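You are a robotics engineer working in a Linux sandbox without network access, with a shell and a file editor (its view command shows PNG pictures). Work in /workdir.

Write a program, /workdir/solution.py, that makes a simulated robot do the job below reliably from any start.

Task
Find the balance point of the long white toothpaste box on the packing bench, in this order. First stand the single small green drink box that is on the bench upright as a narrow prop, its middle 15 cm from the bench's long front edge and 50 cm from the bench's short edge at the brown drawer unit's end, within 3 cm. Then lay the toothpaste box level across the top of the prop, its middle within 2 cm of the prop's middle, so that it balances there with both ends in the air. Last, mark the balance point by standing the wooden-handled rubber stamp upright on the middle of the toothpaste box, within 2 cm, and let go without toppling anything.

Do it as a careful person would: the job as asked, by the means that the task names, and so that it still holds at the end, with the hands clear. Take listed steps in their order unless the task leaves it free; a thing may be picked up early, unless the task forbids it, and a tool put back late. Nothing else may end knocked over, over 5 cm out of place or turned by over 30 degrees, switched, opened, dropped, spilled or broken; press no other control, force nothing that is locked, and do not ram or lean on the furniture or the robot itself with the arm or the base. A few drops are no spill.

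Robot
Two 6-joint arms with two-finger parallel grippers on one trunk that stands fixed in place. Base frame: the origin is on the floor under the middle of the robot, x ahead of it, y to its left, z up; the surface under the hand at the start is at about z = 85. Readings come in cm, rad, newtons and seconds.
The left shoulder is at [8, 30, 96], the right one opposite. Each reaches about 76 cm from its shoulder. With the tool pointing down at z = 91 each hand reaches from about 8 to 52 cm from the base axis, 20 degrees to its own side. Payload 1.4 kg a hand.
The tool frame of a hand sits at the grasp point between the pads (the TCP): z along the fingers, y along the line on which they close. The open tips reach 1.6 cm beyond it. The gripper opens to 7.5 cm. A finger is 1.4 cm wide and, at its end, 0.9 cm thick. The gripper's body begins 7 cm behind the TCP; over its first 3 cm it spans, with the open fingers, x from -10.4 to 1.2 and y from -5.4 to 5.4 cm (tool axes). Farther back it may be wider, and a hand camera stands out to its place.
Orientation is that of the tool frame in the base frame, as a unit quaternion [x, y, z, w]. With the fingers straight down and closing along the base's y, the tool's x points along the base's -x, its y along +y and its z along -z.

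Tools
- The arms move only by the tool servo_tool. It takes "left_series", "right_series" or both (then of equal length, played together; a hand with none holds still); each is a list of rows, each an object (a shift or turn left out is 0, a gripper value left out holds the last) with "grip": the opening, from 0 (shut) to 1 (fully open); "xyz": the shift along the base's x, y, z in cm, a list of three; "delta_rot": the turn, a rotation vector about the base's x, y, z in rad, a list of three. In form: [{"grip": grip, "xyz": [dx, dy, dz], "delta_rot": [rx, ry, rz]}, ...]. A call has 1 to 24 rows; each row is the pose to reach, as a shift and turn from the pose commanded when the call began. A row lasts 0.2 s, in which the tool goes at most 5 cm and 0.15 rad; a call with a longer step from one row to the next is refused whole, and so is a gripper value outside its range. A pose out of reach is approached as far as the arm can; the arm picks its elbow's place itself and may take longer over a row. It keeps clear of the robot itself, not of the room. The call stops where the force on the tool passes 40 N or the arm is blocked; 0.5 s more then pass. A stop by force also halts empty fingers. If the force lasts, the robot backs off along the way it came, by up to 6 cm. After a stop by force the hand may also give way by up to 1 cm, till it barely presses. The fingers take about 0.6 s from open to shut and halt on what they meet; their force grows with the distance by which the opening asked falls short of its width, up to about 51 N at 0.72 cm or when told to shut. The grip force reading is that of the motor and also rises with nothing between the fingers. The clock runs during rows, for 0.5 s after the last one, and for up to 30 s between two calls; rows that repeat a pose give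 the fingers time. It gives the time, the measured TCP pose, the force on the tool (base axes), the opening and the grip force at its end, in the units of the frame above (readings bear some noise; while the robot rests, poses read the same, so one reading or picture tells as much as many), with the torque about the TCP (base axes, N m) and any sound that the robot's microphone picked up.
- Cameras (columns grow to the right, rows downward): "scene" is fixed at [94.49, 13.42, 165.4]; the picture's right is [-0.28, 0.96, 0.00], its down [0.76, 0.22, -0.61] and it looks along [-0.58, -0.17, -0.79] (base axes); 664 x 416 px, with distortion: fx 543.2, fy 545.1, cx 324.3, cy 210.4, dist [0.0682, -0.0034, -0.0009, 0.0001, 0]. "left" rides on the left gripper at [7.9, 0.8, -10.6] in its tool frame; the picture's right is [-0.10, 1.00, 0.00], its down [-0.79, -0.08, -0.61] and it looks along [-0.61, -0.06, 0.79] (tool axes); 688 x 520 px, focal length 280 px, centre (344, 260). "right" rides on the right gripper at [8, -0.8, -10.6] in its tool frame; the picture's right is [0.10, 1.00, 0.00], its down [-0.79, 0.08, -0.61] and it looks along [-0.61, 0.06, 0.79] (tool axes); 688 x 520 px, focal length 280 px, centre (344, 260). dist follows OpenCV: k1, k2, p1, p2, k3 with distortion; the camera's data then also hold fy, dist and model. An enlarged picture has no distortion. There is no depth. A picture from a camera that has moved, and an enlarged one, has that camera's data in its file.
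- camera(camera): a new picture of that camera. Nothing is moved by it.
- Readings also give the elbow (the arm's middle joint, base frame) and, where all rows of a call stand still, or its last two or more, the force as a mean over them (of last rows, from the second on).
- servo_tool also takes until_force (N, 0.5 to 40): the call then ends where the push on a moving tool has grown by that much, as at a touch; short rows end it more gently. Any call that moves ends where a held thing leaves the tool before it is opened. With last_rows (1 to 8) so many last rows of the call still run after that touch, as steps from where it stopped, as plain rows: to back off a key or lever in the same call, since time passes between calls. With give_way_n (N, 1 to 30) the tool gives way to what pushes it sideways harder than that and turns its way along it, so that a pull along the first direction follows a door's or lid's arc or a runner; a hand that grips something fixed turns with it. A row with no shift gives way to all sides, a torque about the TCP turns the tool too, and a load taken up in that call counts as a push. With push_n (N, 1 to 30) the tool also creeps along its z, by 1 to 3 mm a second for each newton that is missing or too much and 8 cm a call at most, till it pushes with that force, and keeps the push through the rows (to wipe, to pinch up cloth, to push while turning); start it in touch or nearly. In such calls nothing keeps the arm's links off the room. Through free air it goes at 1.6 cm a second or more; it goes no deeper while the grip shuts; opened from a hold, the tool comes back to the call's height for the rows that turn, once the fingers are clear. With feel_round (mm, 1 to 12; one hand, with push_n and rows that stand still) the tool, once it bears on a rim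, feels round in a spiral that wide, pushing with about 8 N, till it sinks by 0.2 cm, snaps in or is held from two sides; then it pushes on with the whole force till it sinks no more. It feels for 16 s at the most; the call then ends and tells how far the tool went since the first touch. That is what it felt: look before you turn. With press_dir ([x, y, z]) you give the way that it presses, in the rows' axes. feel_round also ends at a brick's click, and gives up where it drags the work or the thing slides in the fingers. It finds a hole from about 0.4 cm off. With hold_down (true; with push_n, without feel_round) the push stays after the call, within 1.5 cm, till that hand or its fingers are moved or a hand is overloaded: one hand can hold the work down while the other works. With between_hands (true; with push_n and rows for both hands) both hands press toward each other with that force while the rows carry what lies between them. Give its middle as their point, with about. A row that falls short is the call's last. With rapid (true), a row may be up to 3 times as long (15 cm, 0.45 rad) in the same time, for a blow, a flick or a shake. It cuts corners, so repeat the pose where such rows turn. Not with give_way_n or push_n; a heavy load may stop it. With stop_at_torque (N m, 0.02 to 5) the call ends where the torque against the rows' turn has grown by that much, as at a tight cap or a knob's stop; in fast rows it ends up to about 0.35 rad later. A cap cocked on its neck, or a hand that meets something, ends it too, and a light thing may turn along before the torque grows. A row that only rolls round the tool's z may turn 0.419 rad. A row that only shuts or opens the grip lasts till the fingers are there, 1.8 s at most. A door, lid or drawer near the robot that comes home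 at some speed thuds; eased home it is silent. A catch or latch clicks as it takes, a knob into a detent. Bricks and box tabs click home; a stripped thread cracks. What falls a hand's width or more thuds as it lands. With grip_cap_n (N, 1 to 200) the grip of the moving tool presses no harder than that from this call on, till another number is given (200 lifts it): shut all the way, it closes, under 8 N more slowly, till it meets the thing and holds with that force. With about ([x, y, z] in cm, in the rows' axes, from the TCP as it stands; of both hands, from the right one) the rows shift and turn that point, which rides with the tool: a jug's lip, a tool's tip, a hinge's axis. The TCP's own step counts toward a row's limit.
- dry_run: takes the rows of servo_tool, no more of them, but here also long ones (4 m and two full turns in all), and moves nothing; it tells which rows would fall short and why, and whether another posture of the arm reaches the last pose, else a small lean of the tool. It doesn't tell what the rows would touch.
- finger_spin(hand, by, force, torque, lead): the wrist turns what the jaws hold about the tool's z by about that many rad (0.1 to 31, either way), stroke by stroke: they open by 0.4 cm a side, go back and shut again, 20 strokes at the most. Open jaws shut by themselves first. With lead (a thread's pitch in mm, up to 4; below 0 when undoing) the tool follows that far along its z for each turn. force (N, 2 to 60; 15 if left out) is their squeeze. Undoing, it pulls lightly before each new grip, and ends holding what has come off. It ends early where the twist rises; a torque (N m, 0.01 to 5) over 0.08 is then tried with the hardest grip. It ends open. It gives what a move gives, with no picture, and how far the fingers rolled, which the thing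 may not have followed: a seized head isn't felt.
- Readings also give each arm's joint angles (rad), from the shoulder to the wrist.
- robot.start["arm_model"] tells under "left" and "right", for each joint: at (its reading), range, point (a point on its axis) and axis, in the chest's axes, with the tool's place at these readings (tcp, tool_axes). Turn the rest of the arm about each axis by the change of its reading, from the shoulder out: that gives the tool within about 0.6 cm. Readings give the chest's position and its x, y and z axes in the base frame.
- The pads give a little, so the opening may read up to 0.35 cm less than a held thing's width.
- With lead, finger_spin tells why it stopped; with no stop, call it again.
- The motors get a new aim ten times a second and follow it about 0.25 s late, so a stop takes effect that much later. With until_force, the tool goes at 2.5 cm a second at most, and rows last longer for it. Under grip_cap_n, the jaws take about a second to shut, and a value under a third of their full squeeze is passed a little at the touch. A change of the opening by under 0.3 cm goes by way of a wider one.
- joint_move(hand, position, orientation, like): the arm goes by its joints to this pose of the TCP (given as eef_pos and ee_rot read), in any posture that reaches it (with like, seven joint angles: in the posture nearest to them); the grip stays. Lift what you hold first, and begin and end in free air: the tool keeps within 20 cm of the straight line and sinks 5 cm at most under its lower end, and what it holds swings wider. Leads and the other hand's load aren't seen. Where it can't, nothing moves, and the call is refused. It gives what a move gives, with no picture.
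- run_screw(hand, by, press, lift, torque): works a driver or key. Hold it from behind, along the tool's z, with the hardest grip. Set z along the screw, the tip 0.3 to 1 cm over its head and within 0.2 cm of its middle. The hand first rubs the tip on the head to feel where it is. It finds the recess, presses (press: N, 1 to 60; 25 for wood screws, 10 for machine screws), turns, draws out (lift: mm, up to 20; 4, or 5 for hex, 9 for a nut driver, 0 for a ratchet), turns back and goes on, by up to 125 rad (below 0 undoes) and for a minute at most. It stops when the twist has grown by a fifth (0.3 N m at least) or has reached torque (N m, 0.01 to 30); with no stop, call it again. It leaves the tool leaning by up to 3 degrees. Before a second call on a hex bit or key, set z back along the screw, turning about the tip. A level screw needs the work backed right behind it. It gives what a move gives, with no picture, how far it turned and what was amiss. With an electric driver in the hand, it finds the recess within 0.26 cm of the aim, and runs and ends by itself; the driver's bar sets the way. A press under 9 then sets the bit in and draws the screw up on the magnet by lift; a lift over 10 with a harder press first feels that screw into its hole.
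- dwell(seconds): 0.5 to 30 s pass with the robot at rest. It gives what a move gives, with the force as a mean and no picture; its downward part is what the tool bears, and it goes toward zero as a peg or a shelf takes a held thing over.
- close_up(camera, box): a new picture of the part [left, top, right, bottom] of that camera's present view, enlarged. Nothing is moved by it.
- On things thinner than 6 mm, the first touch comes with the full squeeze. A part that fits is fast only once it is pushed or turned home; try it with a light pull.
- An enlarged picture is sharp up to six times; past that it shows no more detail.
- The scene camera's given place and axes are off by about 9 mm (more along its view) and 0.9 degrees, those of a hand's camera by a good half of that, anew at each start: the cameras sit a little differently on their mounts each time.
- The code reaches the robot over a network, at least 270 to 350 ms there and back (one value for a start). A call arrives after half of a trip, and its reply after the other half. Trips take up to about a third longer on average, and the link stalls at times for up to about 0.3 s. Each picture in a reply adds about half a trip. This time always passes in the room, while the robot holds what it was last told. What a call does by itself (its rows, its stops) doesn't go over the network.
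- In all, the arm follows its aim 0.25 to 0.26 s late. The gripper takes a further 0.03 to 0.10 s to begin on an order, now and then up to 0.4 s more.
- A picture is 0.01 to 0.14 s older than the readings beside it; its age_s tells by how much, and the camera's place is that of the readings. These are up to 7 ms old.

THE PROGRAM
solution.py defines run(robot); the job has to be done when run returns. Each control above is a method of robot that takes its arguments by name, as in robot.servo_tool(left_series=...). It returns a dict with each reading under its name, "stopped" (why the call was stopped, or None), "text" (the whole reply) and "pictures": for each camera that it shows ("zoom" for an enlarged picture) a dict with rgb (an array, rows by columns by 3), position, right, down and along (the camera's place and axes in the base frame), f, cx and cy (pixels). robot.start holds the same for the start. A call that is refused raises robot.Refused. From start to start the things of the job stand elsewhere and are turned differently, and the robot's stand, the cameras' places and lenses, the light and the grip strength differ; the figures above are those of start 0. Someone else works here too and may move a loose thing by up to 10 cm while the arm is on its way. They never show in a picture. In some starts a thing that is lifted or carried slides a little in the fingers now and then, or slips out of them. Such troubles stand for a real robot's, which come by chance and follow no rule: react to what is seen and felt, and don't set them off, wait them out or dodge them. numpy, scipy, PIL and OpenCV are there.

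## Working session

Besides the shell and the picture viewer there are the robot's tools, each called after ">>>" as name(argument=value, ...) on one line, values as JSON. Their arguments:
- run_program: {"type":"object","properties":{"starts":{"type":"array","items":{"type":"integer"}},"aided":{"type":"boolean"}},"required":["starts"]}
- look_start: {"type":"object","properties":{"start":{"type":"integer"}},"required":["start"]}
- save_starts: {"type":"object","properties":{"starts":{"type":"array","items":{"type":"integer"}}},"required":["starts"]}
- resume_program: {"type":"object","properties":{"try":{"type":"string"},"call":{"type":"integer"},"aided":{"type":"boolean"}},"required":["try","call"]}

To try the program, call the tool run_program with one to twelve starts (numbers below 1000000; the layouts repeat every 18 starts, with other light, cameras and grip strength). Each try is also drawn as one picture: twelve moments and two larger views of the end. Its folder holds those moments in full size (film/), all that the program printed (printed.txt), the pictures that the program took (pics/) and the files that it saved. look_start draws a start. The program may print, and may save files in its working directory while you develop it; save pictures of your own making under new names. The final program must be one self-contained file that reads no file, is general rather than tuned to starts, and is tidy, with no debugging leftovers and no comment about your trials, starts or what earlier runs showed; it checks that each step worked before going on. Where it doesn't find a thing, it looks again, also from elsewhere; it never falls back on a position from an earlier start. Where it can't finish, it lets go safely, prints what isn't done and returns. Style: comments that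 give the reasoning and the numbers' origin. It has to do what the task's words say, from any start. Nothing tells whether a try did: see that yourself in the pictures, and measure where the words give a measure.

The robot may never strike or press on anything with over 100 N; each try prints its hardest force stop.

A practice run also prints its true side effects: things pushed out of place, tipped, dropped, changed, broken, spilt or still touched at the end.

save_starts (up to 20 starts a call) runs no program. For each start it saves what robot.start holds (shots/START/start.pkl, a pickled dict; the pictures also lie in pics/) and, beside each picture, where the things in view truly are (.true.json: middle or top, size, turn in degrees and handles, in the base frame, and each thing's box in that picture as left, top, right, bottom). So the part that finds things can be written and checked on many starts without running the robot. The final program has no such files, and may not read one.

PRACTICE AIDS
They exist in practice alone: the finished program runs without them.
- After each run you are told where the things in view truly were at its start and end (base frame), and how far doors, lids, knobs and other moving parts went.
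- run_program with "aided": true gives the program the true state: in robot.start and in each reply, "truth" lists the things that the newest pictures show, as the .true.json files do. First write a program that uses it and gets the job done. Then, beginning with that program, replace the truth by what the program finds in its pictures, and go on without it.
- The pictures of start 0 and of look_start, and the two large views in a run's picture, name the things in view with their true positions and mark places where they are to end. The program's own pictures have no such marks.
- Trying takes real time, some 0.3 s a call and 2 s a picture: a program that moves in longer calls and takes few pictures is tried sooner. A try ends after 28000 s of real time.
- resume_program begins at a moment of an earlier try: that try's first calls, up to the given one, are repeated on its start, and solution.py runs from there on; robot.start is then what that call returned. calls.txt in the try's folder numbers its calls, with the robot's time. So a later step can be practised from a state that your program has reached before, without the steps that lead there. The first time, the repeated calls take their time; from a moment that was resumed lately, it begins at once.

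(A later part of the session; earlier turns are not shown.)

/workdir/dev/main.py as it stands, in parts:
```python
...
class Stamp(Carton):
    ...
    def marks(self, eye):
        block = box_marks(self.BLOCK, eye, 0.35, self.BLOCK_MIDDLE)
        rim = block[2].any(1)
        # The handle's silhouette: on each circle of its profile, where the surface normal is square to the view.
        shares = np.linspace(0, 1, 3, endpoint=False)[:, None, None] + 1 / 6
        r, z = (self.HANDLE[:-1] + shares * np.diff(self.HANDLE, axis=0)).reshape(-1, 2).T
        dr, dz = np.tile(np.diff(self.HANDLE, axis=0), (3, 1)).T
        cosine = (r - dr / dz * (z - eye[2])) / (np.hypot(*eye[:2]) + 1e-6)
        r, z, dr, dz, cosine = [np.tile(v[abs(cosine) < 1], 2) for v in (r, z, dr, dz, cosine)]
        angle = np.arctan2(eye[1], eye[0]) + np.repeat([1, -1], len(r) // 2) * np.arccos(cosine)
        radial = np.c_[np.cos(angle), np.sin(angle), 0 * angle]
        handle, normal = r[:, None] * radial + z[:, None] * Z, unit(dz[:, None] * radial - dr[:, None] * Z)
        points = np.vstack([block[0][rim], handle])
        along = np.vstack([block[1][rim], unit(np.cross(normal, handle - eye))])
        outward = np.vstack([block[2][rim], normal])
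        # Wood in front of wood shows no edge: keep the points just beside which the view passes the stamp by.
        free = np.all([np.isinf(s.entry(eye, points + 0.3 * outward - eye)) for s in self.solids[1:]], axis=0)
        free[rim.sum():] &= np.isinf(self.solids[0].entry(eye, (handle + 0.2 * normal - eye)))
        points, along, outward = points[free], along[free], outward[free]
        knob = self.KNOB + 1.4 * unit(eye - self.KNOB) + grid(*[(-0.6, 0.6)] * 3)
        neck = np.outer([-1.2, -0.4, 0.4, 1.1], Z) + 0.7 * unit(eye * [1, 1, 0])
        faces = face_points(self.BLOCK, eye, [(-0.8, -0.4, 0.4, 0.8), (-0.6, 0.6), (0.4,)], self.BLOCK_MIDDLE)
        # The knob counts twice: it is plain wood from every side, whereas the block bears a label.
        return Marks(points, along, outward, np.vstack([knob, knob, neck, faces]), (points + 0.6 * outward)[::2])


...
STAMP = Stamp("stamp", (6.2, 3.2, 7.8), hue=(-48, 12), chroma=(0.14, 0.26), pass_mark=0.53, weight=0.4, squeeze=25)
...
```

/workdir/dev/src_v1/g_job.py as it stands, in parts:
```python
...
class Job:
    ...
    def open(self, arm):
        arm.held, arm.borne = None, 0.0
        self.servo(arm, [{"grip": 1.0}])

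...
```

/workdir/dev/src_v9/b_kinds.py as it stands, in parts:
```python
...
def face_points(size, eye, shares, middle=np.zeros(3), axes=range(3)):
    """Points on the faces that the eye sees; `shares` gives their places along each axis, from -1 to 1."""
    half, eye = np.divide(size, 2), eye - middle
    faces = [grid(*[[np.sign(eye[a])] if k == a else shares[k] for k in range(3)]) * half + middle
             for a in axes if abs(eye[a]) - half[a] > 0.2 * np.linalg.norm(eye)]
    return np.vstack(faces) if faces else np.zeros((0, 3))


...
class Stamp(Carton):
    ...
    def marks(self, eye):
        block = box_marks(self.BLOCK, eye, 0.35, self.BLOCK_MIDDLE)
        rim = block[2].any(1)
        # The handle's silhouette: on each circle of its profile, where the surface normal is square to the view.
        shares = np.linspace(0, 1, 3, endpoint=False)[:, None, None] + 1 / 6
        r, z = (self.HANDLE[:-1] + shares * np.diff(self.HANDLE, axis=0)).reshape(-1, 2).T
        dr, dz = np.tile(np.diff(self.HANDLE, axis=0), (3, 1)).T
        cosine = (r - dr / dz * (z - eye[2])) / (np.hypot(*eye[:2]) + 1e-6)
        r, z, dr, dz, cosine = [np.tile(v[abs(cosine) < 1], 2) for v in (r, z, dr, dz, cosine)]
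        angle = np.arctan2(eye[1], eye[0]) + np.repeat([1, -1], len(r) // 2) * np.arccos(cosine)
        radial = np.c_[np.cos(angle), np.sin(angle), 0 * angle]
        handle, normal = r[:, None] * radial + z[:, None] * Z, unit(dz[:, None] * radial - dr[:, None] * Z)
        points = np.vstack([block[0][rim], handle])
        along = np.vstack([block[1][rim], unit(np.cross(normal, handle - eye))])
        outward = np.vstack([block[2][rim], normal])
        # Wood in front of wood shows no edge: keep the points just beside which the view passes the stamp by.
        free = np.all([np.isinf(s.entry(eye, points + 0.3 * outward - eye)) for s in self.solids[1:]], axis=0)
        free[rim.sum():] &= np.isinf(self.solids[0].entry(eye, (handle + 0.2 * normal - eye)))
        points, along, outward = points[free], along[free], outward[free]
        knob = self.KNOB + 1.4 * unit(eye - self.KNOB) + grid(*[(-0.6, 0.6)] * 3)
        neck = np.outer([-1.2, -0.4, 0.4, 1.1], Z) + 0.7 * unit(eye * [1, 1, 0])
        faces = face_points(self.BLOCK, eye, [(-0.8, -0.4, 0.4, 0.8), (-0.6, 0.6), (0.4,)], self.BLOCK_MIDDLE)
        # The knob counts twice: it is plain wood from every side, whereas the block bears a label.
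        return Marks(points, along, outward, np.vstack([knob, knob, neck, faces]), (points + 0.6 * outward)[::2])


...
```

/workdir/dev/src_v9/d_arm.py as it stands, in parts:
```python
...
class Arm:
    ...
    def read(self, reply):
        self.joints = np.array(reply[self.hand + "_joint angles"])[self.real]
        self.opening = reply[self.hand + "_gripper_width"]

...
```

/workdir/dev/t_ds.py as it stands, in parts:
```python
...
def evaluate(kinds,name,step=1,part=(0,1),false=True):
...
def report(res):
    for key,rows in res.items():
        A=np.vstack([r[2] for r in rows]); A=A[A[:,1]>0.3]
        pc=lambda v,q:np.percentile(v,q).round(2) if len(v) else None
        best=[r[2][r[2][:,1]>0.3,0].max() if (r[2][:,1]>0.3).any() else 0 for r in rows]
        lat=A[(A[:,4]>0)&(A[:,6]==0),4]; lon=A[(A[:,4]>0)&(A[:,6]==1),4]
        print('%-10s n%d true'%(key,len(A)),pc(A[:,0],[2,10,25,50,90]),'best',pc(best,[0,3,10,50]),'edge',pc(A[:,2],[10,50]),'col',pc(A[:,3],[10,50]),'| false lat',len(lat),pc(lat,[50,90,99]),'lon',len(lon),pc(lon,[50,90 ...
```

```bash
cd /workdir; cat src/c_vision.py; cat dev/util.py
```

```text
# ---------------------------------------------------------------------------- fitting to pictures

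def read(image, pixels):
    return cv2.remap(image, np.atleast_2d(pixels[..., 0]).astype(np.float32),
                     np.atleast_2d(pixels[..., 1]).astype(np.float32), cv2.INTER_LINEAR,
                     borderMode=cv2.BORDER_REPLICATE).reshape(pixels.shape[:-1] + image.shape[2:])


def given_pose(picture):
    axes = np.c_[picture["right"], picture["down"], picture["along"]]
    return pose(rotation(rotvec(axes)), picture["position"])


class Lens:
    """A pinhole camera; `camera` is the estimate of its pose."""

    def __init__(self, camera, f, centre):
        self.camera, self.f, self.centre = camera, f, centre

    def pixels(self, points):
        """Pixel places of points that are given in the camera's frame."""
        return self.f * points[..., :2] / np.maximum(points[..., 2:], 0.1) + self.centre - 0.5

    def rays(self, pixels):
        return np.concatenate([(pixels + 0.5 - self.centre) / self.f, np.ones(pixels.shape[:-1] + (1,))], -1)

    def normals(self, points, along):
        tangent = unit(self.pixels(points + 0.02 * along) - self.pixels(points))
        return tangent[..., ::-1] * [-1, 1]


class View(Lens):
    """One picture, free of distortion. `robot` are the robot's solids that may hide things in it."""
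    COARSE = 4      # pixels to a cell of the depth map of what hides things

    def __init__(self, picture, camera, robot):
        super().__init__(camera, picture["f"], np.array([picture["cx"], picture["cy"]], float))
        self.rgb = picture["rgb"]
        if picture.get("dist") is not None:
            ideal = np.array([[self.f, 0, self.centre[0]], [0, self.f, self.centre[1]], [0, 0, 1]])
            real = ideal.copy()
            real[1, 1] = picture.get("fy", self.f)
            self.rgb = cv2.undistort(self.rgb, real, np.array(picture["dist"], float), None, ideal)
        self.robot, self.size = robot, np.array(self.rgb.shape[1::-1])
        log = np.log(cv2.GaussianBlur(self.rgb.astype(np.float32), (0, 0), 0.9) + 6)
        self.colour = np.dstack([log.mean(2), log[..., 0] - log[..., 1], log[..., 2] - log[..., 1]])
        # Shadows change brightness alone, so a change of chroma counts for more as an edge.
        self.contrast = self.colour * np.float32([1, 2.5, 2.5])
        self.grey, self.cache = np.zeros(3, np.float32), {}

    def cover(self, solids):
        """A coarse map of the depth at which the robot or these solids end the view, with a margin round them."""
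        cells = (np.dstack(np.meshgrid(*[np.arange(-(-n // self.COARSE)) for n in self.size])) + 0.5) * self.COARSE
        rays, depth = self.rays(cells - 0.5), np.full(cells.shape[:2], 1e6, np.float32)
        to_camera = inverse(self.camera.pose())
        for solid in self.robot + solids:
            solid = solid.at(to_camera)
            if solid.corners[:, 2].max() > 0:
                corners = np.clip(self.pixels(solid.corners), 0, self.size) / self.COARSE
                (left, top), (right, bottom) = corners.min(0).astype(int), np.ceil(corners.max(0)).astype(int)
                part = np.s_[top:bottom, left:right]
                depth[part] = np.minimum(depth[part], solid.entry(np.zeros(3), rays[part]))
        return cv2.erode(depth, np.ones((3, 3)))

    def sees(self, points, cover):
        """Which points (camera's frame) lie within the picture and in front of the cover."""
        pixels = self.pixels(points)
        within = (pixels > 3).all(-1) & (pixels < self.size - 4).all(-1) & (points[..., 2] > 1.5)
        cells = (pixels * within[..., None] / self.COARSE).astype(int)
        return within & (points[..., 2] < cover[cells[..., 1], cells[..., 0]] + 0.4)

    def likeness(self, kind, reach=0):
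        """For each pixel, how surely the kind's colour lies within `reach` pixels of it."""
        if (kind, reach) not in self.cache:
            image = kind.likeness(self.colour - self.grey).astype(np.float32)
            self.cache[kind, reach] = cv2.dilate(image, np.ones((2 * reach + 1,) * 2))
        return self.cache[kind, reach]

    def edges(self, shrink):
        """For 12 directions of the normal, how surely such an edge lies within two pixels in the shrunk picture."""
        if shrink not in self.cache:
            small = cv2.resize(self.contrast, None, fx=1 / shrink, fy=1 / shrink, interpolation=cv2.INTER_AREA)
            dx, dy = (cv2.Sobel(small, cv2.CV_32F, *order) / 8 for order in ((1, 0), (0, 1)))
            xx, xy, yy = (dx * dx).sum(2), (dx * dy).sum(2), (dy * dy).sum(2)
            maps = []
            for angle in np.arange(12) * np.pi / 12:
                c, s = np.cos(angle), np.sin(angle)
                across = np.sqrt(abs(c * c * xx + 2 * c * s * xy + s * s * yy))
                strength = np.maximum(across - 2 * np.sqrt(abs(xx + yy - across ** 2)), 0).astype(np.float32)
                maps.append(cv2.GaussianBlur(cv2.dilate(strength / (strength + 0.03), np.ones((3, 3))), (0, 0), 1))
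            self.cache[shrink] = np.array(maps)
        return self.cache[shrink]


def marks_in(view, kind, T):
    """The marks of a thing at pose T, in the camera's frame; and that pose in the camera's frame."""
    relative = inverse(view.camera.pose()) @ T
    marks, turn = kind.marks(inverse(relative)[:3, 3]), relative[:3, :3].T
    return Marks(apply(relative, marks.points), marks.along @ turn, marks.outward @ turn,
                 apply(relative, marks.inside), apply(relative, marks.outside)), relative


def colour_match(view, kind, cover, inside, outside, doubt=0):
    """Mean likeness inside less that outside. `doubt` more points count as misses, to the harm of hidden poses."""
    depth = np.median(inside[..., 2])
    reach = int(np.clip(kind.colour_reach * view.f / max(depth, 1), 0, 12) + 0.5)
    means = []
    for points, image in ((inside, view.likeness(kind, reach)), (outside, view.likeness(kind))):
        seen = view.sees(points, cover)
        values = read(image, view.pixels(points)) if points.size else seen
        means.append((values * seen).sum(-1) / (seen.sum(-1) + doubt + 1e-6))
    return means[0] - means[1]


def rate(view, kind, marks, cover, moved, shrink):
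    """Rough scores of many poses at once; `moved` takes n points to their (poses x n) places."""
    points, maps = moved(marks.points), view.edges(shrink)
    normals = view.normals(marks.points, marks.along)
    direction = np.round(np.arctan2(normals[:, 1], normals[:, 0]) / np.pi * 12).astype(int) % 12
    seen = view.sees(points, cover)
    cells = ((view.pixels(points) + 0.5) * seen[..., None] / shrink).astype(int)
    cells = np.minimum(cells, np.array(maps.shape[:0:-1]) - 1)
    edge = (maps[direction, cells[..., 1], cells[..., 0]] * seen).sum(1) / (seen.sum(1) + 0.25 * seen.shape[1] + 1)
    if not len(marks.inside):
        return edge
    return edge + colour_match(view, kind, cover, moved(marks.inside), moved(marks.outside), 0.25 * len(marks.inside))


class Sighting:
    """A kind's outline at a node's pose, matched to the nearest edges within `window` cm in one view."""

    def __init__(self, view, kind, node, cover, window):
        self.lens, self.kind, self.node = Lens(view.camera, view.f, view.centre), kind, node
        marks, relative = marks_in(view, kind, node.pose())
        seen = view.sees(marks.points, cover)
        self.share, self.score = seen.mean() if len(seen) else 0.0, 0.0
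        self.usable = seen.sum() >= 12
        if not self.usable:
            return
        points, outward = marks.points[seen], marks.outward[seen]
        pixels, normals = view.pixels(points), view.normals(points, marks.along[seen])
        per_cm = view.f / points[:, 2]
        # Across each edge point, the step in colour over 1.4 mm (three pixels at least), averaged along the edge.
        offsets = np.outer(window * per_cm + 1.5, np.linspace(-1, 1, 33))
        places = pixels[:, None] + offsets[..., None] * normals[:, None]
        half = (np.maximum(1.5, 0.07 * per_cm)[:, None] * normals)[:, None]
        beside = [places + k * half[..., ::-1] * [-1, 1] for k in (-1.5, 0, 1.5)]
        step = np.mean([read(view.contrast, p + half) - read(view.contrast, p - half) for p in beside], axis=0)
        step = np.linalg.norm(step, axis=2)
        peak = np.zeros(step.shape, bool)
        peak[:, 1:-1] = (step[:, 1:-1] >= step[:, 2:]) & (step[:, 1:-1] >= step[:, :-2])
        strength = peak * step / (step + 0.07)      # a step of 7 % is about the faintest that stands out of the grain
        # Where the thing's colour should end, an edge counts fully only if it does; that passes over shadows and print.
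        side = np.sign(np.sum((view.pixels(points + 0.02 * outward) - pixels) * normals, 1))[:, None]
        fall = side * (read(view.likeness(kind), places - 1.3 * half) - read(view.likeness(kind), places + 1.3 * half))
        strength *= np.where(side == 0, 1, 0.5 + 0.5 * np.clip(2.5 * fall, -0.5, 1))
        strength *= np.exp(-np.linspace(-1, 1, 33) ** 2)
        best = np.arange(len(points)), strength.argmax(1)
        self.points, self.found, self.normals = apply(inverse(relative), points), places[best], normals
        # An edge is good to 0.7 pixels and 0.6 mm, a rounded fold or bulging end to 1.5 mm. Neighbouring points
        # err alike, so all together count as about 16 independent ones.
        self.noise = np.hypot(0.7, np.where(outward.any(1), 0.06, 0.15) * per_cm)
        self.weight = strength[best] ** 2 * min(1, 16 / len(points)) / self.noise ** 2
        self.edge = strength[best].mean()
        self.colour = colour_match(view, kind, cover, marks.inside, marks.outside) if len(marks.inside) else self.edge
        self.score = np.sqrt(self.edge * max(self.colour, 0))

    @property
    def good(self):
        return self.score > self.kind.pass_mark and self.share > 0.3

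    @property
    def merit(self):
        return self.score * self.share ** 0.25

    def equations(self, camera, T, leniency):
        """Normal equations for a small motion (shift, turn about the origin) from pose T; outliers count less."""
        world = apply(T, self.points)
        points = apply(inverse(camera), world)
        miss = np.sum((self.found - self.lens.pixels(points)) * self.normals, 1)
        gradient = np.c_[self.normals, -np.sum(self.normals * points[:, :2], 1) / points[:, 2]]
        gradient = gradient * self.lens.f / points[:, 2:] @ camera[:3, :3].T
        jacobian = np.hstack([gradient, np.cross(world, gradient)])
        weighted = jacobian.T * self.weight / (1 + (miss / (leniency * self.noise)) ** 2)
        return weighted @ jacobian, weighted @ miss


class Adjustment:
    """One Gauss-Newton step on the unknowns behind some sightings; with `fixed_cameras`, only on the things'."""

    def __init__(self, sightings, leniency, fixed_cameras=False):
        poses = {node: node.pose() for node in {node for s in sightings for node in (s.node, s.lens.camera)}}
        motions = {node: node.motions() for node in poses}
        relatives = [{} for _ in sightings]     # the motion of each thing relative to the camera that saw it
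        for s, relative in zip(sightings, relatives):
            for u, M in motions[s.node] + ([] if fixed_cameras else [(u, -M) for u, M in motions[s.lens.camera]]):
                relative[u] = relative.get(u, 0) + M
        self.unknowns = list(dict.fromkeys(u for relative in relatives for u in relative))
        first = {u: 6 * k for k, u in enumerate(self.unknowns)}
        sigma, self.start = (np.concatenate(v) for v in zip(*[(u.sigma, u.x) for u in self.unknowns]))
        self.H, b, self.parts = np.diag(sigma ** -2), -self.start / sigma ** 2, []
        for s, relative in zip(sightings, relatives):
            columns, M = np.concatenate([first[u] + np.arange(6) for u in relative]), np.hstack(list(relative.values()))
            H6, b6 = s.equations(poses[s.lens.camera], poses[s.node], leniency)
            self.H[np.ix_(columns, columns)] += M.T @ H6 @ M
            b[columns] += M.T @ b6
            self.parts.append((columns, M, H6, b6))
        self.step = np.linalg.solve(self.H, b)

    def take(self, share=1.0):
        for u, x in zip(self.unknowns, (self.start + share * self.step).reshape(-1, 6)):
            u.x = x

    def surprises(self, count):
        """For each of the last sightings, its chi-square against what all the others say; about 6 if it is sound."""
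        covariance, result = np.linalg.inv(self.H), []
        for columns, M, H6, b6 in self.parts[-count:]:
            left = b6 - H6 @ M @ self.step[columns]
            scatter = H6 - H6 @ M @ covariance[np.ix_(columns, columns)] @ M.T @ H6
            result.append(left @ np.linalg.lstsq(scatter, left, rcond=1e-11)[0])
        return result


def refine(view, kind, T, sigma, cover):
    """Pull an outline from pose T onto the picture's edges, in ever narrower windows."""
    node = Node(T, sigma)
    for window in (0.7, 0.55, 0.4, 0.3, 0.2):
        sighting = Sighting(view, kind, node, cover, window)
        if not sighting.usable:
            return sighting
        for leniency in (12 * window, 6 * window):
            Adjustment([sighting], leniency, fixed_cameras=True).take()
    return Sighting(view, kind, node, cover, 0.15)


def search(view, kind, poses, shifts, sigma, cover, tries=3):
    """Rate each of the poses at each of the shifts, refine the best few, and give the best sighting."""
    in_camera = shifts @ view.camera.pose()[:3, :3]
    depth = max((inverse(view.camera.pose()) @ poses[0])[2, 3], 8)
    shrink = max(1.0, round(0.17 * view.f / depth * 2) / 2)     # about 1.7 mm a pixel, to suit shifts 4 to 5 mm apart
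    rated = []
    for T in poses:
        scores = rate(view, kind, marks_in(view, kind, T)[0], cover, lambda p: p + in_camera[:, None], shrink)
        rated.append((scores.max(), nudge(T, shifts[scores.argmax()])))
    rated.sort(key=lambda pair: -pair[0])
    return max((refine(view, kind, T, sigma, cover) for _, T in rated[:tries]), key=lambda s: s.merit)


def emblem_shows(kind, T, views, covers):
    """How much more chroma of the emblem's hue its places have than the plain ones across their faces' middles.

    At each place the best solid patch of 3 mm near it counts: a small miss does no harm, and lettering is too thin.
    """
    place, hue = kind.emblem
    along, up = span(1.0, 0.1), span(0.5, 0.1)
    area, contrasts = grid(along, [0], up) + place, []
    for (view, cover), side in itertools.product(zip(views, covers), (-1, 1)):
        relative = inverse(view.camera.pose()) @ T
        points = apply(relative, np.array([area * [side, side, 1], area * [-side, side, -1]]))
        if (-side * unit(points) @ relative[:3, 1] > 0.35).all() and view.sees(points, cover).all():
            tints = read(view.colour, view.pixels(points)) @ [0, np.cos(hue * DEG), np.sin(hue * DEG)]
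            printed, plain = [cv2.erode(tint, np.ones((3, 3)))[1:-1, 1:-1].max()
                              for tint in tints.reshape(2, len(along), len(up))]
            contrasts.append(printed - plain)
    return np.mean(contrasts) if contrasts else 0.0
import sys,pickle,json,time,glob
sys.path.insert(0,'/workdir/dev')
import main as M
from main import *
np.set_printoptions(precision=2,suppress=True,linewidth=220)
def tpose(t): return pose(rotation(t['yaw']*DEG*Z),t['centre'])
KEY={'drink box':'barley','toothpaste box':'tooth','stamp':'rubber','pink box':'pink'}
def truth_of(truth,kind,near=None):
    c=[t for t in truth if t['name'].startswith(KEY[kind.name]) and 'centre' in t]
    if not c: return None
    return min(c,key=lambda t:np.linalg.norm(np.array(t['centre'])-near)) if near is not None else c[0]
def err(T,t):
    e=T[:3,3]-t['centre']; y=(np.degrees(np.arctan2(T[1,0],T[0,0]))-t['yaw']+90)%180-90 if 'yaw' in t else np.nan
    return np.r_[e,y,lean(T)/DEG]
def overlay(view,sights,scale=1,label=''):
    im=cv2.resize(view.rgb,None,fx=scale,fy=scale).copy()
    for s in sights:
        if not s.usable: continue
        P=apply(inverse(view.camera.pose())@s.node.pose(),s.points); uv=view.pixels(P)
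        for p in uv: cv2.circle(im,tuple(int(round((v+.5)*scale-.5)) for v in p),1,(0,255,255) if s.good else (255,0,0),-1)
        p=uv.min(0)*scale; cv2.putText(im,'%.2f e%.2f c%.2f s%.2f'%(s.score,s.edge,s.colour,s.share),(int(p[0]),max(24,int(p[1])-3)),0,.4,(255,255,0))
    cv2.putText(im,label,(3,12),0,.45,(255,255,255))
    return im
def sheet(ims,cols,out,sc=1):
    h=max(i.shape[0] for i in ims);w=max(i.shape[1] for i in ims); S=np.zeros((h*((len(ims)+cols-1)//cols),w*cols,3),np.uint8)
    for k,i in enumerate(ims): S[k//cols*h:k//cols*h+i.shape[0],k%cols*w:k%cols*w+i.shape[1]]=i
    cv2.imwrite(out,cv2.resize(S,None,fx=sc,fy=sc,interpolation=cv2.INTER_AREA)[...,::-1])
class Fake:
    def __init__(s,start): s.start=start
FE=[(35,49),(30,54),(35,49),(35,54),(35,49),(30,54),(30,54),(35,49),(30,59),(35,59),(30,59),(30,54),(35,49),(30,59),(30,59),(30,49),(30,59),(35,49)]
```

```bash
cd /workdir/dev; export OMP_NUM_THREADS=1 OPENBLAS_NUM_THREADS=1; cat > /tmp/cmp.py <<'E'
import sys; sys.path.insert(0,'/workdir/dev')
from t_ds import *
import inspect, textwrap
src=inspect.getsource(M.Stamp)
def variant(a,b):
    g=dict(M.__dict__); assert a in src
    exec(src.replace(a,b),g)
    return g['Stamp']("stamp", (6.2, 3.2, 7.8), hue=(-48, 12), chroma=(0.14, 0.26), pass_mark=0.53, weight=0.4, squeeze=25)
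k2=variant("(0.4,)], self.BLOCK_MIDDLE)","(0.4,)], self.BLOCK_MIDDLE, axes=(0, 2))")
report(evaluate({'old':(STAMP,0),'new':(k2,0)},'stamp',1))
E
time python /tmp/cmp.py
```

```text
old        n111 true [0.57 0.64 0.74 0.8  0.9 ] best [0.78 0.79 0.81 0.85] edge [0.67 0.74] col [0.59 0.87] | false lat 34 [0.35 0.52 0.62] lon 12 [0.46 0.63] | err [0.62 0.38 0.44]
new        n111 true [0.62 0.69 0.79 0.82 0.91] best [0.77 0.8  0.82 0.86] edge [0.67 0.74] col [0.68 0.95] | false lat 36 [0.38 0.54 0.6 ] lon 11 [0.45 0.58] | err [0.61 0.41 0.46]
real	1m12.861s
user	1m10.614s
sys	0m0.543s
```

```bash
cd /workdir; cat src/d_arm.py src/e_world.py | head -420
```

```text
# ------------------------------------------------------------------------------------- the arms

class Arm:
    """Kinematics, shape and state of one arm. Joint vectors are as the motors read them."""
    # N cm per rad, fitted to how far the joints give under a held load.
    STIFFNESS = np.array([8000, 8000, 8000, 1000, 1000, 1000])
    FINGER = [(0.7, 0, 1.6), (0.7, 0.3, 1.6), (0.2, 0, 1.6), (-1, 0, 0.9), (-1, 0.3, 0.9), (1, 2.05, -5.3),
              (-6.5, 0, -7), (-6.5, 2, -7), (1.2, 0, -7), (1.2, 2, -7)]     # round OpenFingers.TRACE, up to the body
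    LINK = 9.0      # the links and wrist motors are no thicker than this
    MARGIN = 0.04   # how near to a joint's limit it may be sent; plans keep three times that, to allow for corrections

    def __init__(self, start, hand):
        model, chest = start["arm_model"][hand], np.array(start["chest position"])
        self.hand, self.side = hand, 1 if hand == "left" else -1
        self.real = [k for k, axis in enumerate(model["axis"]) if np.any(axis)]    # one entry is a placeholder
        self.zero, self.limits = np.array(model["at"])[self.real], np.array(model["range"])[self.real]
        self.points, self.axes = np.array(model["point"])[self.real] + chest, unit(np.array(model["axis"])[self.real])
        self.tool = pose(rotation(rotvec(np.array(model["tool_axes"]).T)), model["tcp"] + chest)
        # The readings are off by 2 to 6 degrees in all, most of it in the wrist.
        self.offsets = Unknown(np.array([0.8, 1.8, 1.8, 2.5, 2, 2.5]) * DEG)
        self.shot, self.held = None, None   # the latest Shot; the held Thing
        self.grasp, self.seat = None, None  # its pose in the tool as last measured, and as expected (see Hold)
        self.borne = 0.0                    # the weight that the command allows for
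        self.read(start)
        self.given_mount = inverse(self.chain(self.joints)[0]) @ given_pose(start["pictures"][hand])
        self.mount = self.given_mount
        self.fingers = [Solid(np.array(self.FINGER) * [1, side, 1]) for side in (-1, 1)]
        # The gripper's body as described, its motor, and the camera with its stalk as the pictures show them.
        self.parts = [Solid.box((11.6, 11.6, 3.5), (-4.6, 0, -8.75)), Solid.box((7, 7, 10), (-4.4, 0, -15.5)),
                      Solid.box((11.4, 3, 4.4), (4.7, self.mount[1, 3], -11.9))]
        self.finger_skins = [finger.skin() for finger in self.fingers]
        self.part_skin = np.vstack([part.skin(2.0) for part in self.parts])

    def read(self, reply):
        self.joints = np.array(reply[self.hand + "_joint angles"])[self.real]
        self.opening = reply[self.hand + "_gripper_width"]

    def chain(self, angles):
        """The tool's pose, and a point on and the direction of each joint's axis."""
        R, t, points, axes = np.eye(3), np.zeros(3), [], []
        for point, axis, angle in zip(self.points, self.axes, angles - self.zero):
            points.append(R @ point + t)
            axes.append(R @ axis)
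            R = R @ rotation(axis * angle)
            t = points[-1] - R @ point
        return pose(R, t) @ self.tool, np.array(points), np.array(axes)

    def pose(self, joints=None):
        """Where the tool truly is at these joint readings (or the present ones), as well as is known."""
        T = self.chain((self.joints if joints is None else joints) + self.offsets.x)[0]
        return nudge(T, self.shot.x[:3], self.shot.x[3:]) if self.shot else T

    def solve(self, T, seed=None, margin=3 * MARGIN):
        """Joint readings that bring the tool to T, `margin` within their ranges; None if there are none."""
        if self.shot:
            T = nudge(T, -self.shot.x[:3], -self.shot.x[3:])
        low, high = self.limits[:, 0] + margin, self.limits[:, 1] - margin
        low[2] += 3 * margin    # a nearly straight elbow cannot lift, and a command past the reach is cut short
        joints = (self.zero if seed is None else seed).copy()
        for _ in range(25):
            now, points, axes = self.chain(joints + self.offsets.x)
            error = np.r_[(T[:3, 3] - now[:3, 3]) / 20, rotvec(T[:3, :3] @ now[:3, :3].T)]
            if np.linalg.norm(error) < 5e-4:
                return joints
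            J = np.vstack([np.cross(axes, now[:3, 3] - points).T / 20, axes.T])
            change = np.linalg.solve(J.T @ J + 1e-3 * np.eye(6), J.T @ error)
            before, joints = joints, np.clip(joints + change * min(1, 0.6 / abs(change).max()), low, high)
            if abs(joints - before).max() < 0.02 * np.linalg.norm(error):   # stuck at a limit
                break
        return None

    def droop(self, joints, weight):
        """What to add to a command so that the soft joints carry this weight (N) at the fingers."""
        T, points, axes = self.chain(joints)
        return weight * np.cross(axes, T[:3, 3] - points)[:, 2] / self.STIFFNESS

    def strain(self, joints):
        """A cost that grows as the joints near their limits, where no room is left for corrections."""
        room = np.minimum(joints - self.limits[:, 0], self.limits[:, 1] - joints) - [0, 0, 0.4, 0, 0, 0]
        return 4 * np.sum(np.maximum(0, 0.7 - room) ** 2) + 0.1 * np.sum((joints - self.limits.mean(1))[3:] ** 2)

    def solids(self, for_own_camera=False):
        T, points = self.pose(), self.chain(self.joints + self.offsets.x)[1]
        fingers = [f.at(pose(place=side * self.opening / 2 * Y)) for f, side in zip(self.fingers, (-1, 1))]
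        if for_own_camera:
            return [solid.at(T) for solid in fingers + self.parts[:2]]
        links = [Solid.bar(a, b, self.LINK) for a, b in zip(points[1:], points[2:])]
        return [solid.at(T) for solid in fingers + self.parts] + links

    def skin(self, joints, opening):
        """The tool's pose, and points on the fingers, on the rest of the hand and along the links' middles."""
        T, points = self.pose(joints), self.chain(joints + self.offsets.x)[1]
        fingers = np.vstack([skin + side * opening / 2 * Y for skin, side in zip(self.finger_skins, (-1, 1))])
        links = np.vstack([np.linspace(a, b, 6) for a, b in zip(points[2:], points[3:])])
        return T, apply(T, fingers), apply(T, self.part_skin), links


class Shot(Unknown):
    """The pose of a hand's camera at one stop of the arm. Its own unknown is what the joint offsets leave over."""

    def __init__(self, arm):
        # Measured against fitted camera poses: about 2 mm and 0.3 degrees, and twice that under a load.
        super().__init__(np.array(spread(0.2, 0.2, 0.3, 0.3)) * (2 if arm.held else 1))
        self.arm, self.joints, self.mount = arm, arm.joints.copy(), arm.mount

    def tool(self):
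        return nudge(self.arm.chain(self.joints + self.arm.offsets.x)[0], self.x[:3], self.x[3:])

    def pose(self):
        return self.tool() @ self.mount

    def motions(self):
        T, points, axes = self.arm.chain(self.joints + self.arm.offsets.x)
        return [(self, twists_about(T[:3, 3])), (self.arm.offsets, np.vstack([np.cross(points, axes).T, axes.T]))]


class Hold(Unknown):
    """The pose of a held thing at one Shot: about where it was seated when taken, or was last seen to slide to."""

    def __init__(self, shot):
        # Along the pads it may creep by some millimetres and degrees; across them there is only their give.
        super().__init__(np.r_[0.8, 0.12, 0.8, np.where(np.any(shot.arm.held.kind.loose, 0), 3, 1.3) * DEG])
        self.shot, self.guess = shot, shot.arm.seat

    def grasp(self):
        return pose(rotation(self.x[3:]), self.x[:3]) @ self.guess

    def pose(self):
        return self.shot.tool() @ self.grasp()

    def motions(self):
        tool = self.shot.tool()
        return [(self, twists_about(tool[:3, 3]) @ np.kron(np.eye(2), tool[:3, :3]))] + self.shot.motions()

# --------------------------------------------------------------------------------- what is where

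class Thing:
    """A loose thing. Its node is None while its place is unknown, and is renewed whenever it may have moved."""

    def __init__(self, kind):
        self.kind, self.node, self.support = kind, None, None      # the support is another Thing, or None for the bench
        self.handled = False    # only a thing that has been in the fingers can have been turned over
        self.tried = []         # the tool's poses in which taking it has been tried since it was last held

    def pose(self):
        return self.node.pose()

    def solids(self):
        return [solid.at(self.pose()) for solid in self.kind.solids]

    def corners(self):
        return np.vstack([solid.corners for solid in self.solids()])

    def top(self):
        return self.pose()[2, 3] + self.kind.drop(-self.pose())

    def floor(self):
        return self.support.top() if self.support else BENCH_Z

    def put(self, T):
        """Start a new estimate near pose T, at rest on its support. On another thing it shares that thing's errors."""
        sigma = spread(3, 0.15, 1.5, 20) if self.support else spread(3, 0.04, 0.3, 20)
        self.node = Node(settled(self.kind, T, self.floor()), sigma)


def settled(kind, T, floor):
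    """The pose nearest to T in which the kind rests on a level surface at height `floor`."""
    ups = [(turn @ alike)[2] * sign for turn in kind.rests() for alike in [np.eye(3)] + kind.lookalikes()
           for sign in ([1, 1, 1], [-1, -1, 1])]
    up = T[:3, :3] @ max(ups, key=lambda up: up @ T[2, :3])
    level = nudge(T, turn=unit(np.cross(up, Z)) * np.arccos(min(1, up[2])))
    level[2, 3] = floor + kind.drop(level)
    return level


class World:
    """Takes the pictures and keeps the estimate of the bench, the things, the scene camera and the arms."""
    # How far one view's fit may leave the pose tried: enough for the camera's remaining error.
    SLACK = spread(1.5, 0.4, 1.5, 15)

    def __init__(self, robot):
        self.robot, start = robot, robot.start
        self.arms = {hand: Arm(start, hand) for hand in HANDS}
        # The scene camera is stated to be off by about 9 mm and 0.9 degrees.
        self.scene = Node(given_pose(start["pictures"]["scene"]), spread(0.8, 0.8, 0.7, 0.7))
        self.lenses = start["pictures"]
        self.drink, self.paste, self.stamp = Thing(DRINK), Thing(PASTE), Thing(STAMP)
        self.stack, self.goods = [self.drink, self.paste, self.stamp], []
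        self.front, self.end, self.end_guesses = None, None, []     # the bench's edges
        self.sightings, self.greys = [], {}

    # ---- pictures

    def resting(self):
        held = [arm.held for arm in self.arms.values()]
        return [thing for thing in self.stack + self.goods if thing.node and thing not in held]

    def solids(self, but=()):
        """The resting and held things."""
        solids = [solid for thing in self.resting() if thing not in but for solid in thing.solids()]
        return solids + [solid.at(arm.pose() @ arm.grasp) for arm in self.arms.values()
                         if arm.held and arm.held not in but for solid in arm.held.kind.solids]

    def camera(self, name):
        if name == "scene":
            return self.scene
        arm = self.arms[name]
        if arm.shot is None or abs(arm.shot.joints - arm.joints).max() > 0.003:
            arm.shot = Shot(arm)
        return arm.shot

    def view_of(self, name, picture):
        view = View(picture, self.camera(name), [s for a in self.arms.values() for s in a.solids(a.hand == name)])
        # Grey is the bench's median colour; where little of the bench shows, that camera's last grey is kept.
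        bench = apply(inverse(view.camera.pose()), grid(np.arange(38, 60), np.arange(-35, 42), [BENCH_Z]))
        bench = bench[view.sees(bench, view.cover(self.solids()))]
        if len(bench) > 60:
            self.greys[name] = np.median(read(view.colour, view.pixels(bench)), 0)
        view.grey = self.greys.get(name, np.median(view.colour, (0, 1)))
        return view

    def look(self, name, points=None):
        """A new picture, enlarged round the points if they are small in it."""
        lens = self.lenses[name]
        size = np.array(lens["rgb"].shape[1::-1])
        if points is not None:
            points = apply(inverse(self.camera(name).pose()), points)
            pixels = lens["f"] * points[:, :2] / np.maximum(points[:, 2:], 1) + [lens["cx"], lens["cy"]]
            pixels, margin = np.clip(pixels, 0, size), 4 * lens["f"] / max(points[:, 2].mean(), 1)
            # Finer than 0.5 mm a pixel is of no use: the edges themselves are rounder than that.
            share = max(((np.ptp(pixels, axis=0) + 2 * margin) / size).max(), margin / 80)
            if share < 0.75:
                low = np.clip((pixels.min(0) + pixels.max(0) - share * size) / 2, 0, (1 - share) * size)
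                box = [int(v) for v in (*low, *(low + share * size))]
                return self.view_of(name, self.robot.close_up(camera=name, box=box)["pictures"]["zoom"])
        return self.view_of(name, self.robot.camera(camera=name)["pictures"][name])

    def add(self, sightings):
        """Take sightings, given with their nodes, into the estimate. Gives the nodes of those that fit in."""
        for sighting, node in sightings:
            sighting.node = node
        new = [sighting for sighting, _ in sightings]
        while new:
            trial = Adjustment(self.sightings + new, 100)
            trial.take()
            surprises = Adjustment(self.sightings + new, 100).surprises(len(new))
            # An outline that sits on the wrong edges can score well, but would bend the whole estimate.
            # The limit is wide (a sound one makes about 6), as the shapes are only good to a millimetre.
            if max(surprises) < 45:
                self.sightings += new
                for leniency in (12, 4, 2):
                    Adjustment(self.sightings, leniency).take()
                break
            trial.take(0)
            del new[np.argmax(surprises)]
        return [sighting.node for sighting in new]

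    # ---- the cameras

    def fit_mount(self, arm, picture):
        """Find how the camera sits on the hand from where it sees its own open fingers."""
        view = View(picture, Node(arm.given_mount, np.ones(6)), [])
        view.grey = np.percentile(view.colour[:view.size[1] * 2 // 3], 60, axis=(0, 1))
        # The mount is stated to be off by about 5 mm and 0.5 degrees.
        shifts = grid(*[span(1.6, 0.2)] * 3)
        sighting = search(view, FINGERS, [pose()], shifts, spread(0.5, 0.5, 0.4, 0.4), view.cover([]))
        if sighting.good:
            arm.mount, arm.shot = inverse(sighting.node.pose()) @ arm.given_mount, None
        return sighting.good

    def calibrate(self, name):
        """Match a hand's view to the known things, though its camera may be turned by up to 9 degrees."""
        view, things = self.look(name), self.resting()
        turns = np.array([rotation(turn) for turn in grid(span(9, 0.75), span(9, 0.75), span(8, 2)) * DEG])
        cover, camera = view.cover([]), view.camera.pose()
        scores = sum(rate(view, thing.kind, marks_in(view, thing.kind, thing.pose())[0], cover,
                          lambda points: points @ turns, 3.0) for thing in things)
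        seeming = camera @ pose(turns[np.argmax(scores)].T) @ inverse(camera)
        shifts = grid(span(2, 0.5), span(2, 0.5), span(3, 3)) @ camera[:3, :3].T
        found = []
        for thing in things:
            cover = view.cover([solid.at(seeming) for solid in self.solids(but=[thing])])
            sighting = search(view, thing.kind, [seeming @ thing.pose()], shifts, spread(1.5, 1.5, 2, 4), cover)
            if sighting.good:
                found.append((sighting, thing.node))
        if len(found) < 2 or len(self.add(found)) < 2:  # one thing alone may be a false match
            return False
        self.confirm(things, [self.look(name, np.vstack([thing.corners() for thing in things]))])
        return True

    def confirm(self, things, views):
        """Those of the things that show where they are expected. Their sightings also pin down the cameras."""
        found = []
        for view, thing in itertools.product(views, things):
            cover = view.cover(self.solids(but=[thing]))
            sighting = refine(view, thing.kind, thing.pose(), spread(0.6, 0.6, 1, 3), cover)
            if sighting.good and sighting.share > 0.45 and np.linalg.norm(sighting.node.x[:3]) < 0.9:
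                found.append((sighting, thing.node))
        nodes = self.add(found)
        return [thing for thing in things if thing.node in nodes]

    # ---- the bench

    def sweep(self, view, edge, lines):
        """Try rows of lines in the bench's plane, from its middle outward, for the first long step in colour."""
        relative = inverse(view.camera.pose()) @ np.array(lines)
        points = np.einsum("abij,nj->abni", relative[..., :3, :3], edge.marks(None).points) + relative[..., None, :3, 3]
        flat, along = points.reshape(-1, *points.shape[2:]), (relative[..., :3, :3] @ edge.along).reshape(-1, 1, 3)
        cover, pixels, normals = view.cover(self.solids()), view.pixels(flat), view.normals(flat, along)
        # A step shows both near the line and farther from it; a joint between floor tiles or a soft shadow does not.
        near, far = [np.linalg.norm(read(view.contrast, pixels + side) - read(view.contrast, pixels - side), axis=-1)
                     for side in (1.5 * normals, 5 * normals)]
        step, seen = np.clip(2 * near - 0.5 * far, 0, far), view.sees(flat, cover)
        scores = ((seen * step / (step + 0.07)).sum(1) / (seen.sum(1) + 8)).reshape(points.shape[:2])
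        best = scores.max(1)
        if best.max() < 0.3:
            return None
        first = np.argmax(best > max(0.3, 0.7 * best.max()))
        first += best[first:first + 6].argmax()
        sighting = refine(view, edge, lines[first][scores[first].argmax()], spread(1, 0.01, 0.01, 1), cover)
        return sighting if sighting.good else None

    def find_front(self, view):
        """The robot stands within reach of the front edge, and nearly square to it."""
        lines = [[pose(rotation(yaw * Z), (x, 0, BENCH_Z)) for yaw in span(6, 0.75) * DEG]
                 for x in np.arange(46, 20, -0.25)]
        sighting = self.sweep(view, FRONT_EDGE, lines)
        if sighting:
            self.front = Node(sighting.node.pose(), spread(5, 0.02, 0.02, 5))
            self.add([(sighting, self.front)])

    def find_end(self, view):
        """The short edge is square to the front edge. A shadow's rim can pass for it, so two views have to agree."""
        lines = [[self.front.pose() @ pose(rotation(yaw * Z), (FROM_FRONT, y, 0)) for yaw in span(2, 1) * DEG]
                 for y in np.arange(35, 80, 0.2)]
        sighting = self.sweep(view, END_EDGE, lines)
        if sighting:
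            agreeing = [s for s in self.end_guesses if abs(s.node.pose()[1, 3] - sighting.node.pose()[1, 3]) < 2]
            self.end_guesses.append(sighting)
            if agreeing:
                self.end = Node(sighting.node.pose(), spread(5, 0.02, 0.02, 2))
                self.add([(s, self.end) for s in agreeing + [sighting]])

    def prop_place(self):
        front = self.front.pose()
        return apply(front, (FROM_FRONT, (inverse(front) @ self.end.pose())[1, 3] - FROM_END, 0))

    # ---- the things

    def candidates(self, view, thing):
        """Sightings of a thing anywhere on the bench, with their merits: each patch of its colour is tried."""
        kind, camera, others = thing.kind, view.camera.pose(), self.solids(but=[thing])
        cover, length = view.cover(others), np.linalg.norm(kind.size)
        per_cm = view.f / np.linalg.norm(camera[:3, 3] - [50, 0, BENCH_Z])
        alike = view.cover([solid for other in self.resting() if other.kind is kind for solid in other.solids()])
        unexplained = cv2.resize(alike, view.size.tolist(), interpolation=cv2.INTER_NEAREST) > 1e5
        patches = cv2.morphologyEx((unexplained & (view.likeness(kind) > 0.5)).astype(np.uint8), cv2.MORPH_CLOSE,
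                                   np.ones((int((0.3 + 8 * kind.colour_reach) * per_cm) + 1,) * 2))
        _, _, stats, middles = cv2.connectedComponentsWithStats(patches)
        for (_, _, width, height, area), middle in zip(stats[1:], middles[1:]):
            ray = camera[:3, :3] @ view.rays(middle)
            for k, turns in enumerate(kind.outlines()[:1 if kind is PINK else None]):     # these are never handled
                depth = (BENCH_Z + kind.drop(turns[0]) - camera[2, 3]) / ray[2]
                place = camera[:3, 3] + depth * ray
                # Within the arms' reach, and at least 3 square cm of colour.
                if depth > 0 and 25 < place[0] < 78 and abs(place[1]) < 55 and area * (depth / view.f) ** 2 > 3:
                    # A patch shorter or longer than the thing leaves more doubt about where its middle is.
                    reach = min(9, 2.5 + abs(np.hypot(width, height) * depth / view.f - length) / 2)
                    shifts = grid(span(reach, 0.5), span(reach, 0.5), [0])
                    shifts = shifts[distances(place + shifts, others).min(0) > 0.5]
                    if len(shifts):
                        sighting = search(view, kind, [pose(turn, place) for turn in turns], shifts, self.SLACK, cover)
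                        yield sighting.merit * (0.8 if k else 1), sighting      # in doubt, it has not fallen
                        if sighting.merit > 0.8:
                            break

    def find(self, thing, views, cameras=(), doubt=0.0):
        """Search whole views for a thing on the bench, and make sure of it in enlarged views of these cameras."""
        thing.node, thing.support = None, None
        ranked = sorted((pair for view in views for pair in self.candidates(view, thing)), key=lambda pair: -pair[0])
        for _, rough in ranked[:4]:
            T = settled(thing.kind, rough.node.pose(), BENCH_Z)
            points = apply(T, thing.kind.skin)
            # Two things cannot be in one place, though one may lean on the other.
            if (rough.score > 0.3 and distances(points, self.solids()).min() > -1
                    and self.relocate(thing, [self.look(name, points) for name in cameras] or views, T, doubt=doubt)):
                return True
        return False

    def find_on(self, thing, support, views):
        """Search the top of a support, where a thing may have stayed when it slipped."""
        kind, top = thing.kind, np.r_[support.pose()[:2, 3], support.top()]
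        poses = [pose(turn, top + kind.drop(turn) * Z) for turns in kind.outlines() for turn in turns]
        T, found = self.agreed(kind, views, [view.cover(self.solids()) for view in views], poses,
                               grid(span(3, 0.5), span(3, 0.5), [0]), self.SLACK)
        thing.support = support
        return len(found) > 1 and self.relocate(thing, views, settled(kind, T, top[2]))

    def find_goods(self, view):
        """The pink boxes stand next to the things of the job: they are to be kept clear of, and are good landmarks."""
        while len(self.goods) < 4 and self.find(thing := Thing(PINK), [view]):
            self.goods.append(thing)

    def agreed(self, kind, views, covers, poses, shifts, slack, expected=None, doubt=0.0):
        """The pose that the views together bear out best, and their sightings of it.

        Each view's own best is tried too, unless the expected pose is plainly right. The votes must outweigh `doubt`.
        """
        near = grid(*[span(0.8, 0.4)] * 3)      # the cameras may disagree by this much

        def borne_out(guess):
            found = [search(view, kind, [guess], near, slack, cover) for view, cover in zip(views, covers)]
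            # A view that plainly shows nothing there outvotes one doubtful match, but not a clear one.
            vote = sum(max(-0.15, s.share * (s.score - kind.pass_mark)) for s in found)
            found = [s for s in found if vote > doubt and s.good and apart(s.node.pose(), guess)[0] < 1.8]
            # Half hidden, a thing may fit a turned outline nearly as well: a turn needs a better fit than a shift does.
            handicap = 0 if guess is expected or expected is None else min(0.2, 0.04 + apart(guess, expected)[1])
            return vote - handicap if found else -np.inf, found
```

```bash
cd /workdir; python - <<'E'
p='src/b_kinds.py'; s=open(p).read()
a='''        faces = face_points(self.BLOCK, eye, [(-0.8, -0.4, 0.4, 0.8), (-0.6, 0.6), (0.4,)], self.BLOCK_MIDDLE)
        # The knob counts twice: it is plain wood from every side, whereas the block bears a label.
'''
b='''        # The knob counts twice: it is plain wood from every side. The block's long sides may show a white label.
        faces = face_points(self.BLOCK, eye, [(-0.8, -0.4, 0.4, 0.8), (-0.6, 0.6), (0.4,)], self.BLOCK_MIDDLE, (0, 2))
'''
assert a in s; open(p,'w').write(s.replace(a,b))
E
awk 'length>120' src/*.py; cat src/d_arm.py src/e_world.py | sed -n '421,$p'
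```

```text
        options = [(-np.inf, []) if expected is None else borne_out(expected)]
        if sum(s.merit for s in options[0][1]) < 0.78 * len(views):
            bests = [search(view, kind, poses, shifts, slack, cover) for view, cover in zip(views, covers)]
            options += [borne_out(s.node.pose()) for s in bests if s.good]
        _, found = max(options, key=lambda option: option[0])
        return max(found, key=lambda s: s.merit).node.pose() if found else None, found

    def relocate(self, thing, views, T, reach=1.6, doubt=0.0):
        """Measure a resting thing anew within `reach` of pose T. Tells whether it is there."""
        kind, covers = thing.kind, [view.cover(self.solids(but=[thing])) for view in views]

        def near(T, doubt):
            yaws = kind.yaw_step * span(2 * reach, 1)
            poses = [nudge(T @ pose(twin), turn=yaw * Z) for twin in kind.twins for yaw in yaws]
            shifts = grid(span(reach, 0.4), span(reach, 0.4), [0])
            return self.agreed(kind, views, covers, poses, shifts, self.SLACK, T if thing.node else None, doubt)

        T, found = near(T, doubt)
        if found and kind.emblem and (thing.handled or T[2, 2] < 0.7):
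            # An emblem makes 0.2 to 0.9, depending on the camera; grain, shadows and other print seldom make 0.1.
            # Where none shows, a known thing is taken to lie as it did, and a newly found one as it should.
            options = [T] + [T @ pose(turn) for turn in kind.lookalikes()]
            best = np.argmax([emblem_shows(kind, option, views, covers)
                              + 0.2 * (option is T if thing.node else option[2, 2] > 0.7) for option in options])
            if best:
                T, found = near(settled(kind, options[best], thing.floor()), 0.0)
        if found:
            before = thing.node
            thing.put(T)
            if self.add([(s, thing.node) for s in found]):
                return True
            thing.node = before
        return False

    def relocate_held(self, arm, views):
        """Measure how the held thing sits in the fingers. Tells whether it is seen there."""
        thing, shot = arm.held, self.camera(arm.hand)
        tool, covers = shot.tool(), [view.cover(self.solids(but=[thing])) for view in views]
        poses = [tool @ pose(rotation(angle * axis)) @ arm.grasp
                 for axis in thing.kind.loose for angle in span(45, 3) * DEG]
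        shifts = grid(span(3.6, 0.4), [0], span(3.6, 0.4)) @ tool[:3, :3].T
        T, found = self.agreed(thing.kind, views, covers, poses, shifts, spread(0.6, 0.6, 4, 5), tool @ arm.grasp)
        # The hand's own camera sees it too foreshortened to place it alone.
        if all(s.lens.camera is shot for s in found):
            return False
        # One view's fit may stray by itself. If all have shifted, or all have turned, it has slid in the fingers.
        shifted, turned = np.min([apart(s.node.pose(), tool @ arm.seat) for s in found], axis=0) > (1.2, 10 * DEG)
        if shifted or turned:
            seen = inverse(tool) @ T
            arm.seat = thing.kind.seated(seen if turned else pose(arm.seat[:3, :3], seen[:3, 3]), arm.seat)
        hold = Hold(shot)
        if not self.add([(s, hold) for s in found]):
            return False
        thing.node, arm.grasp = hold, hold.grasp()
        return True
```

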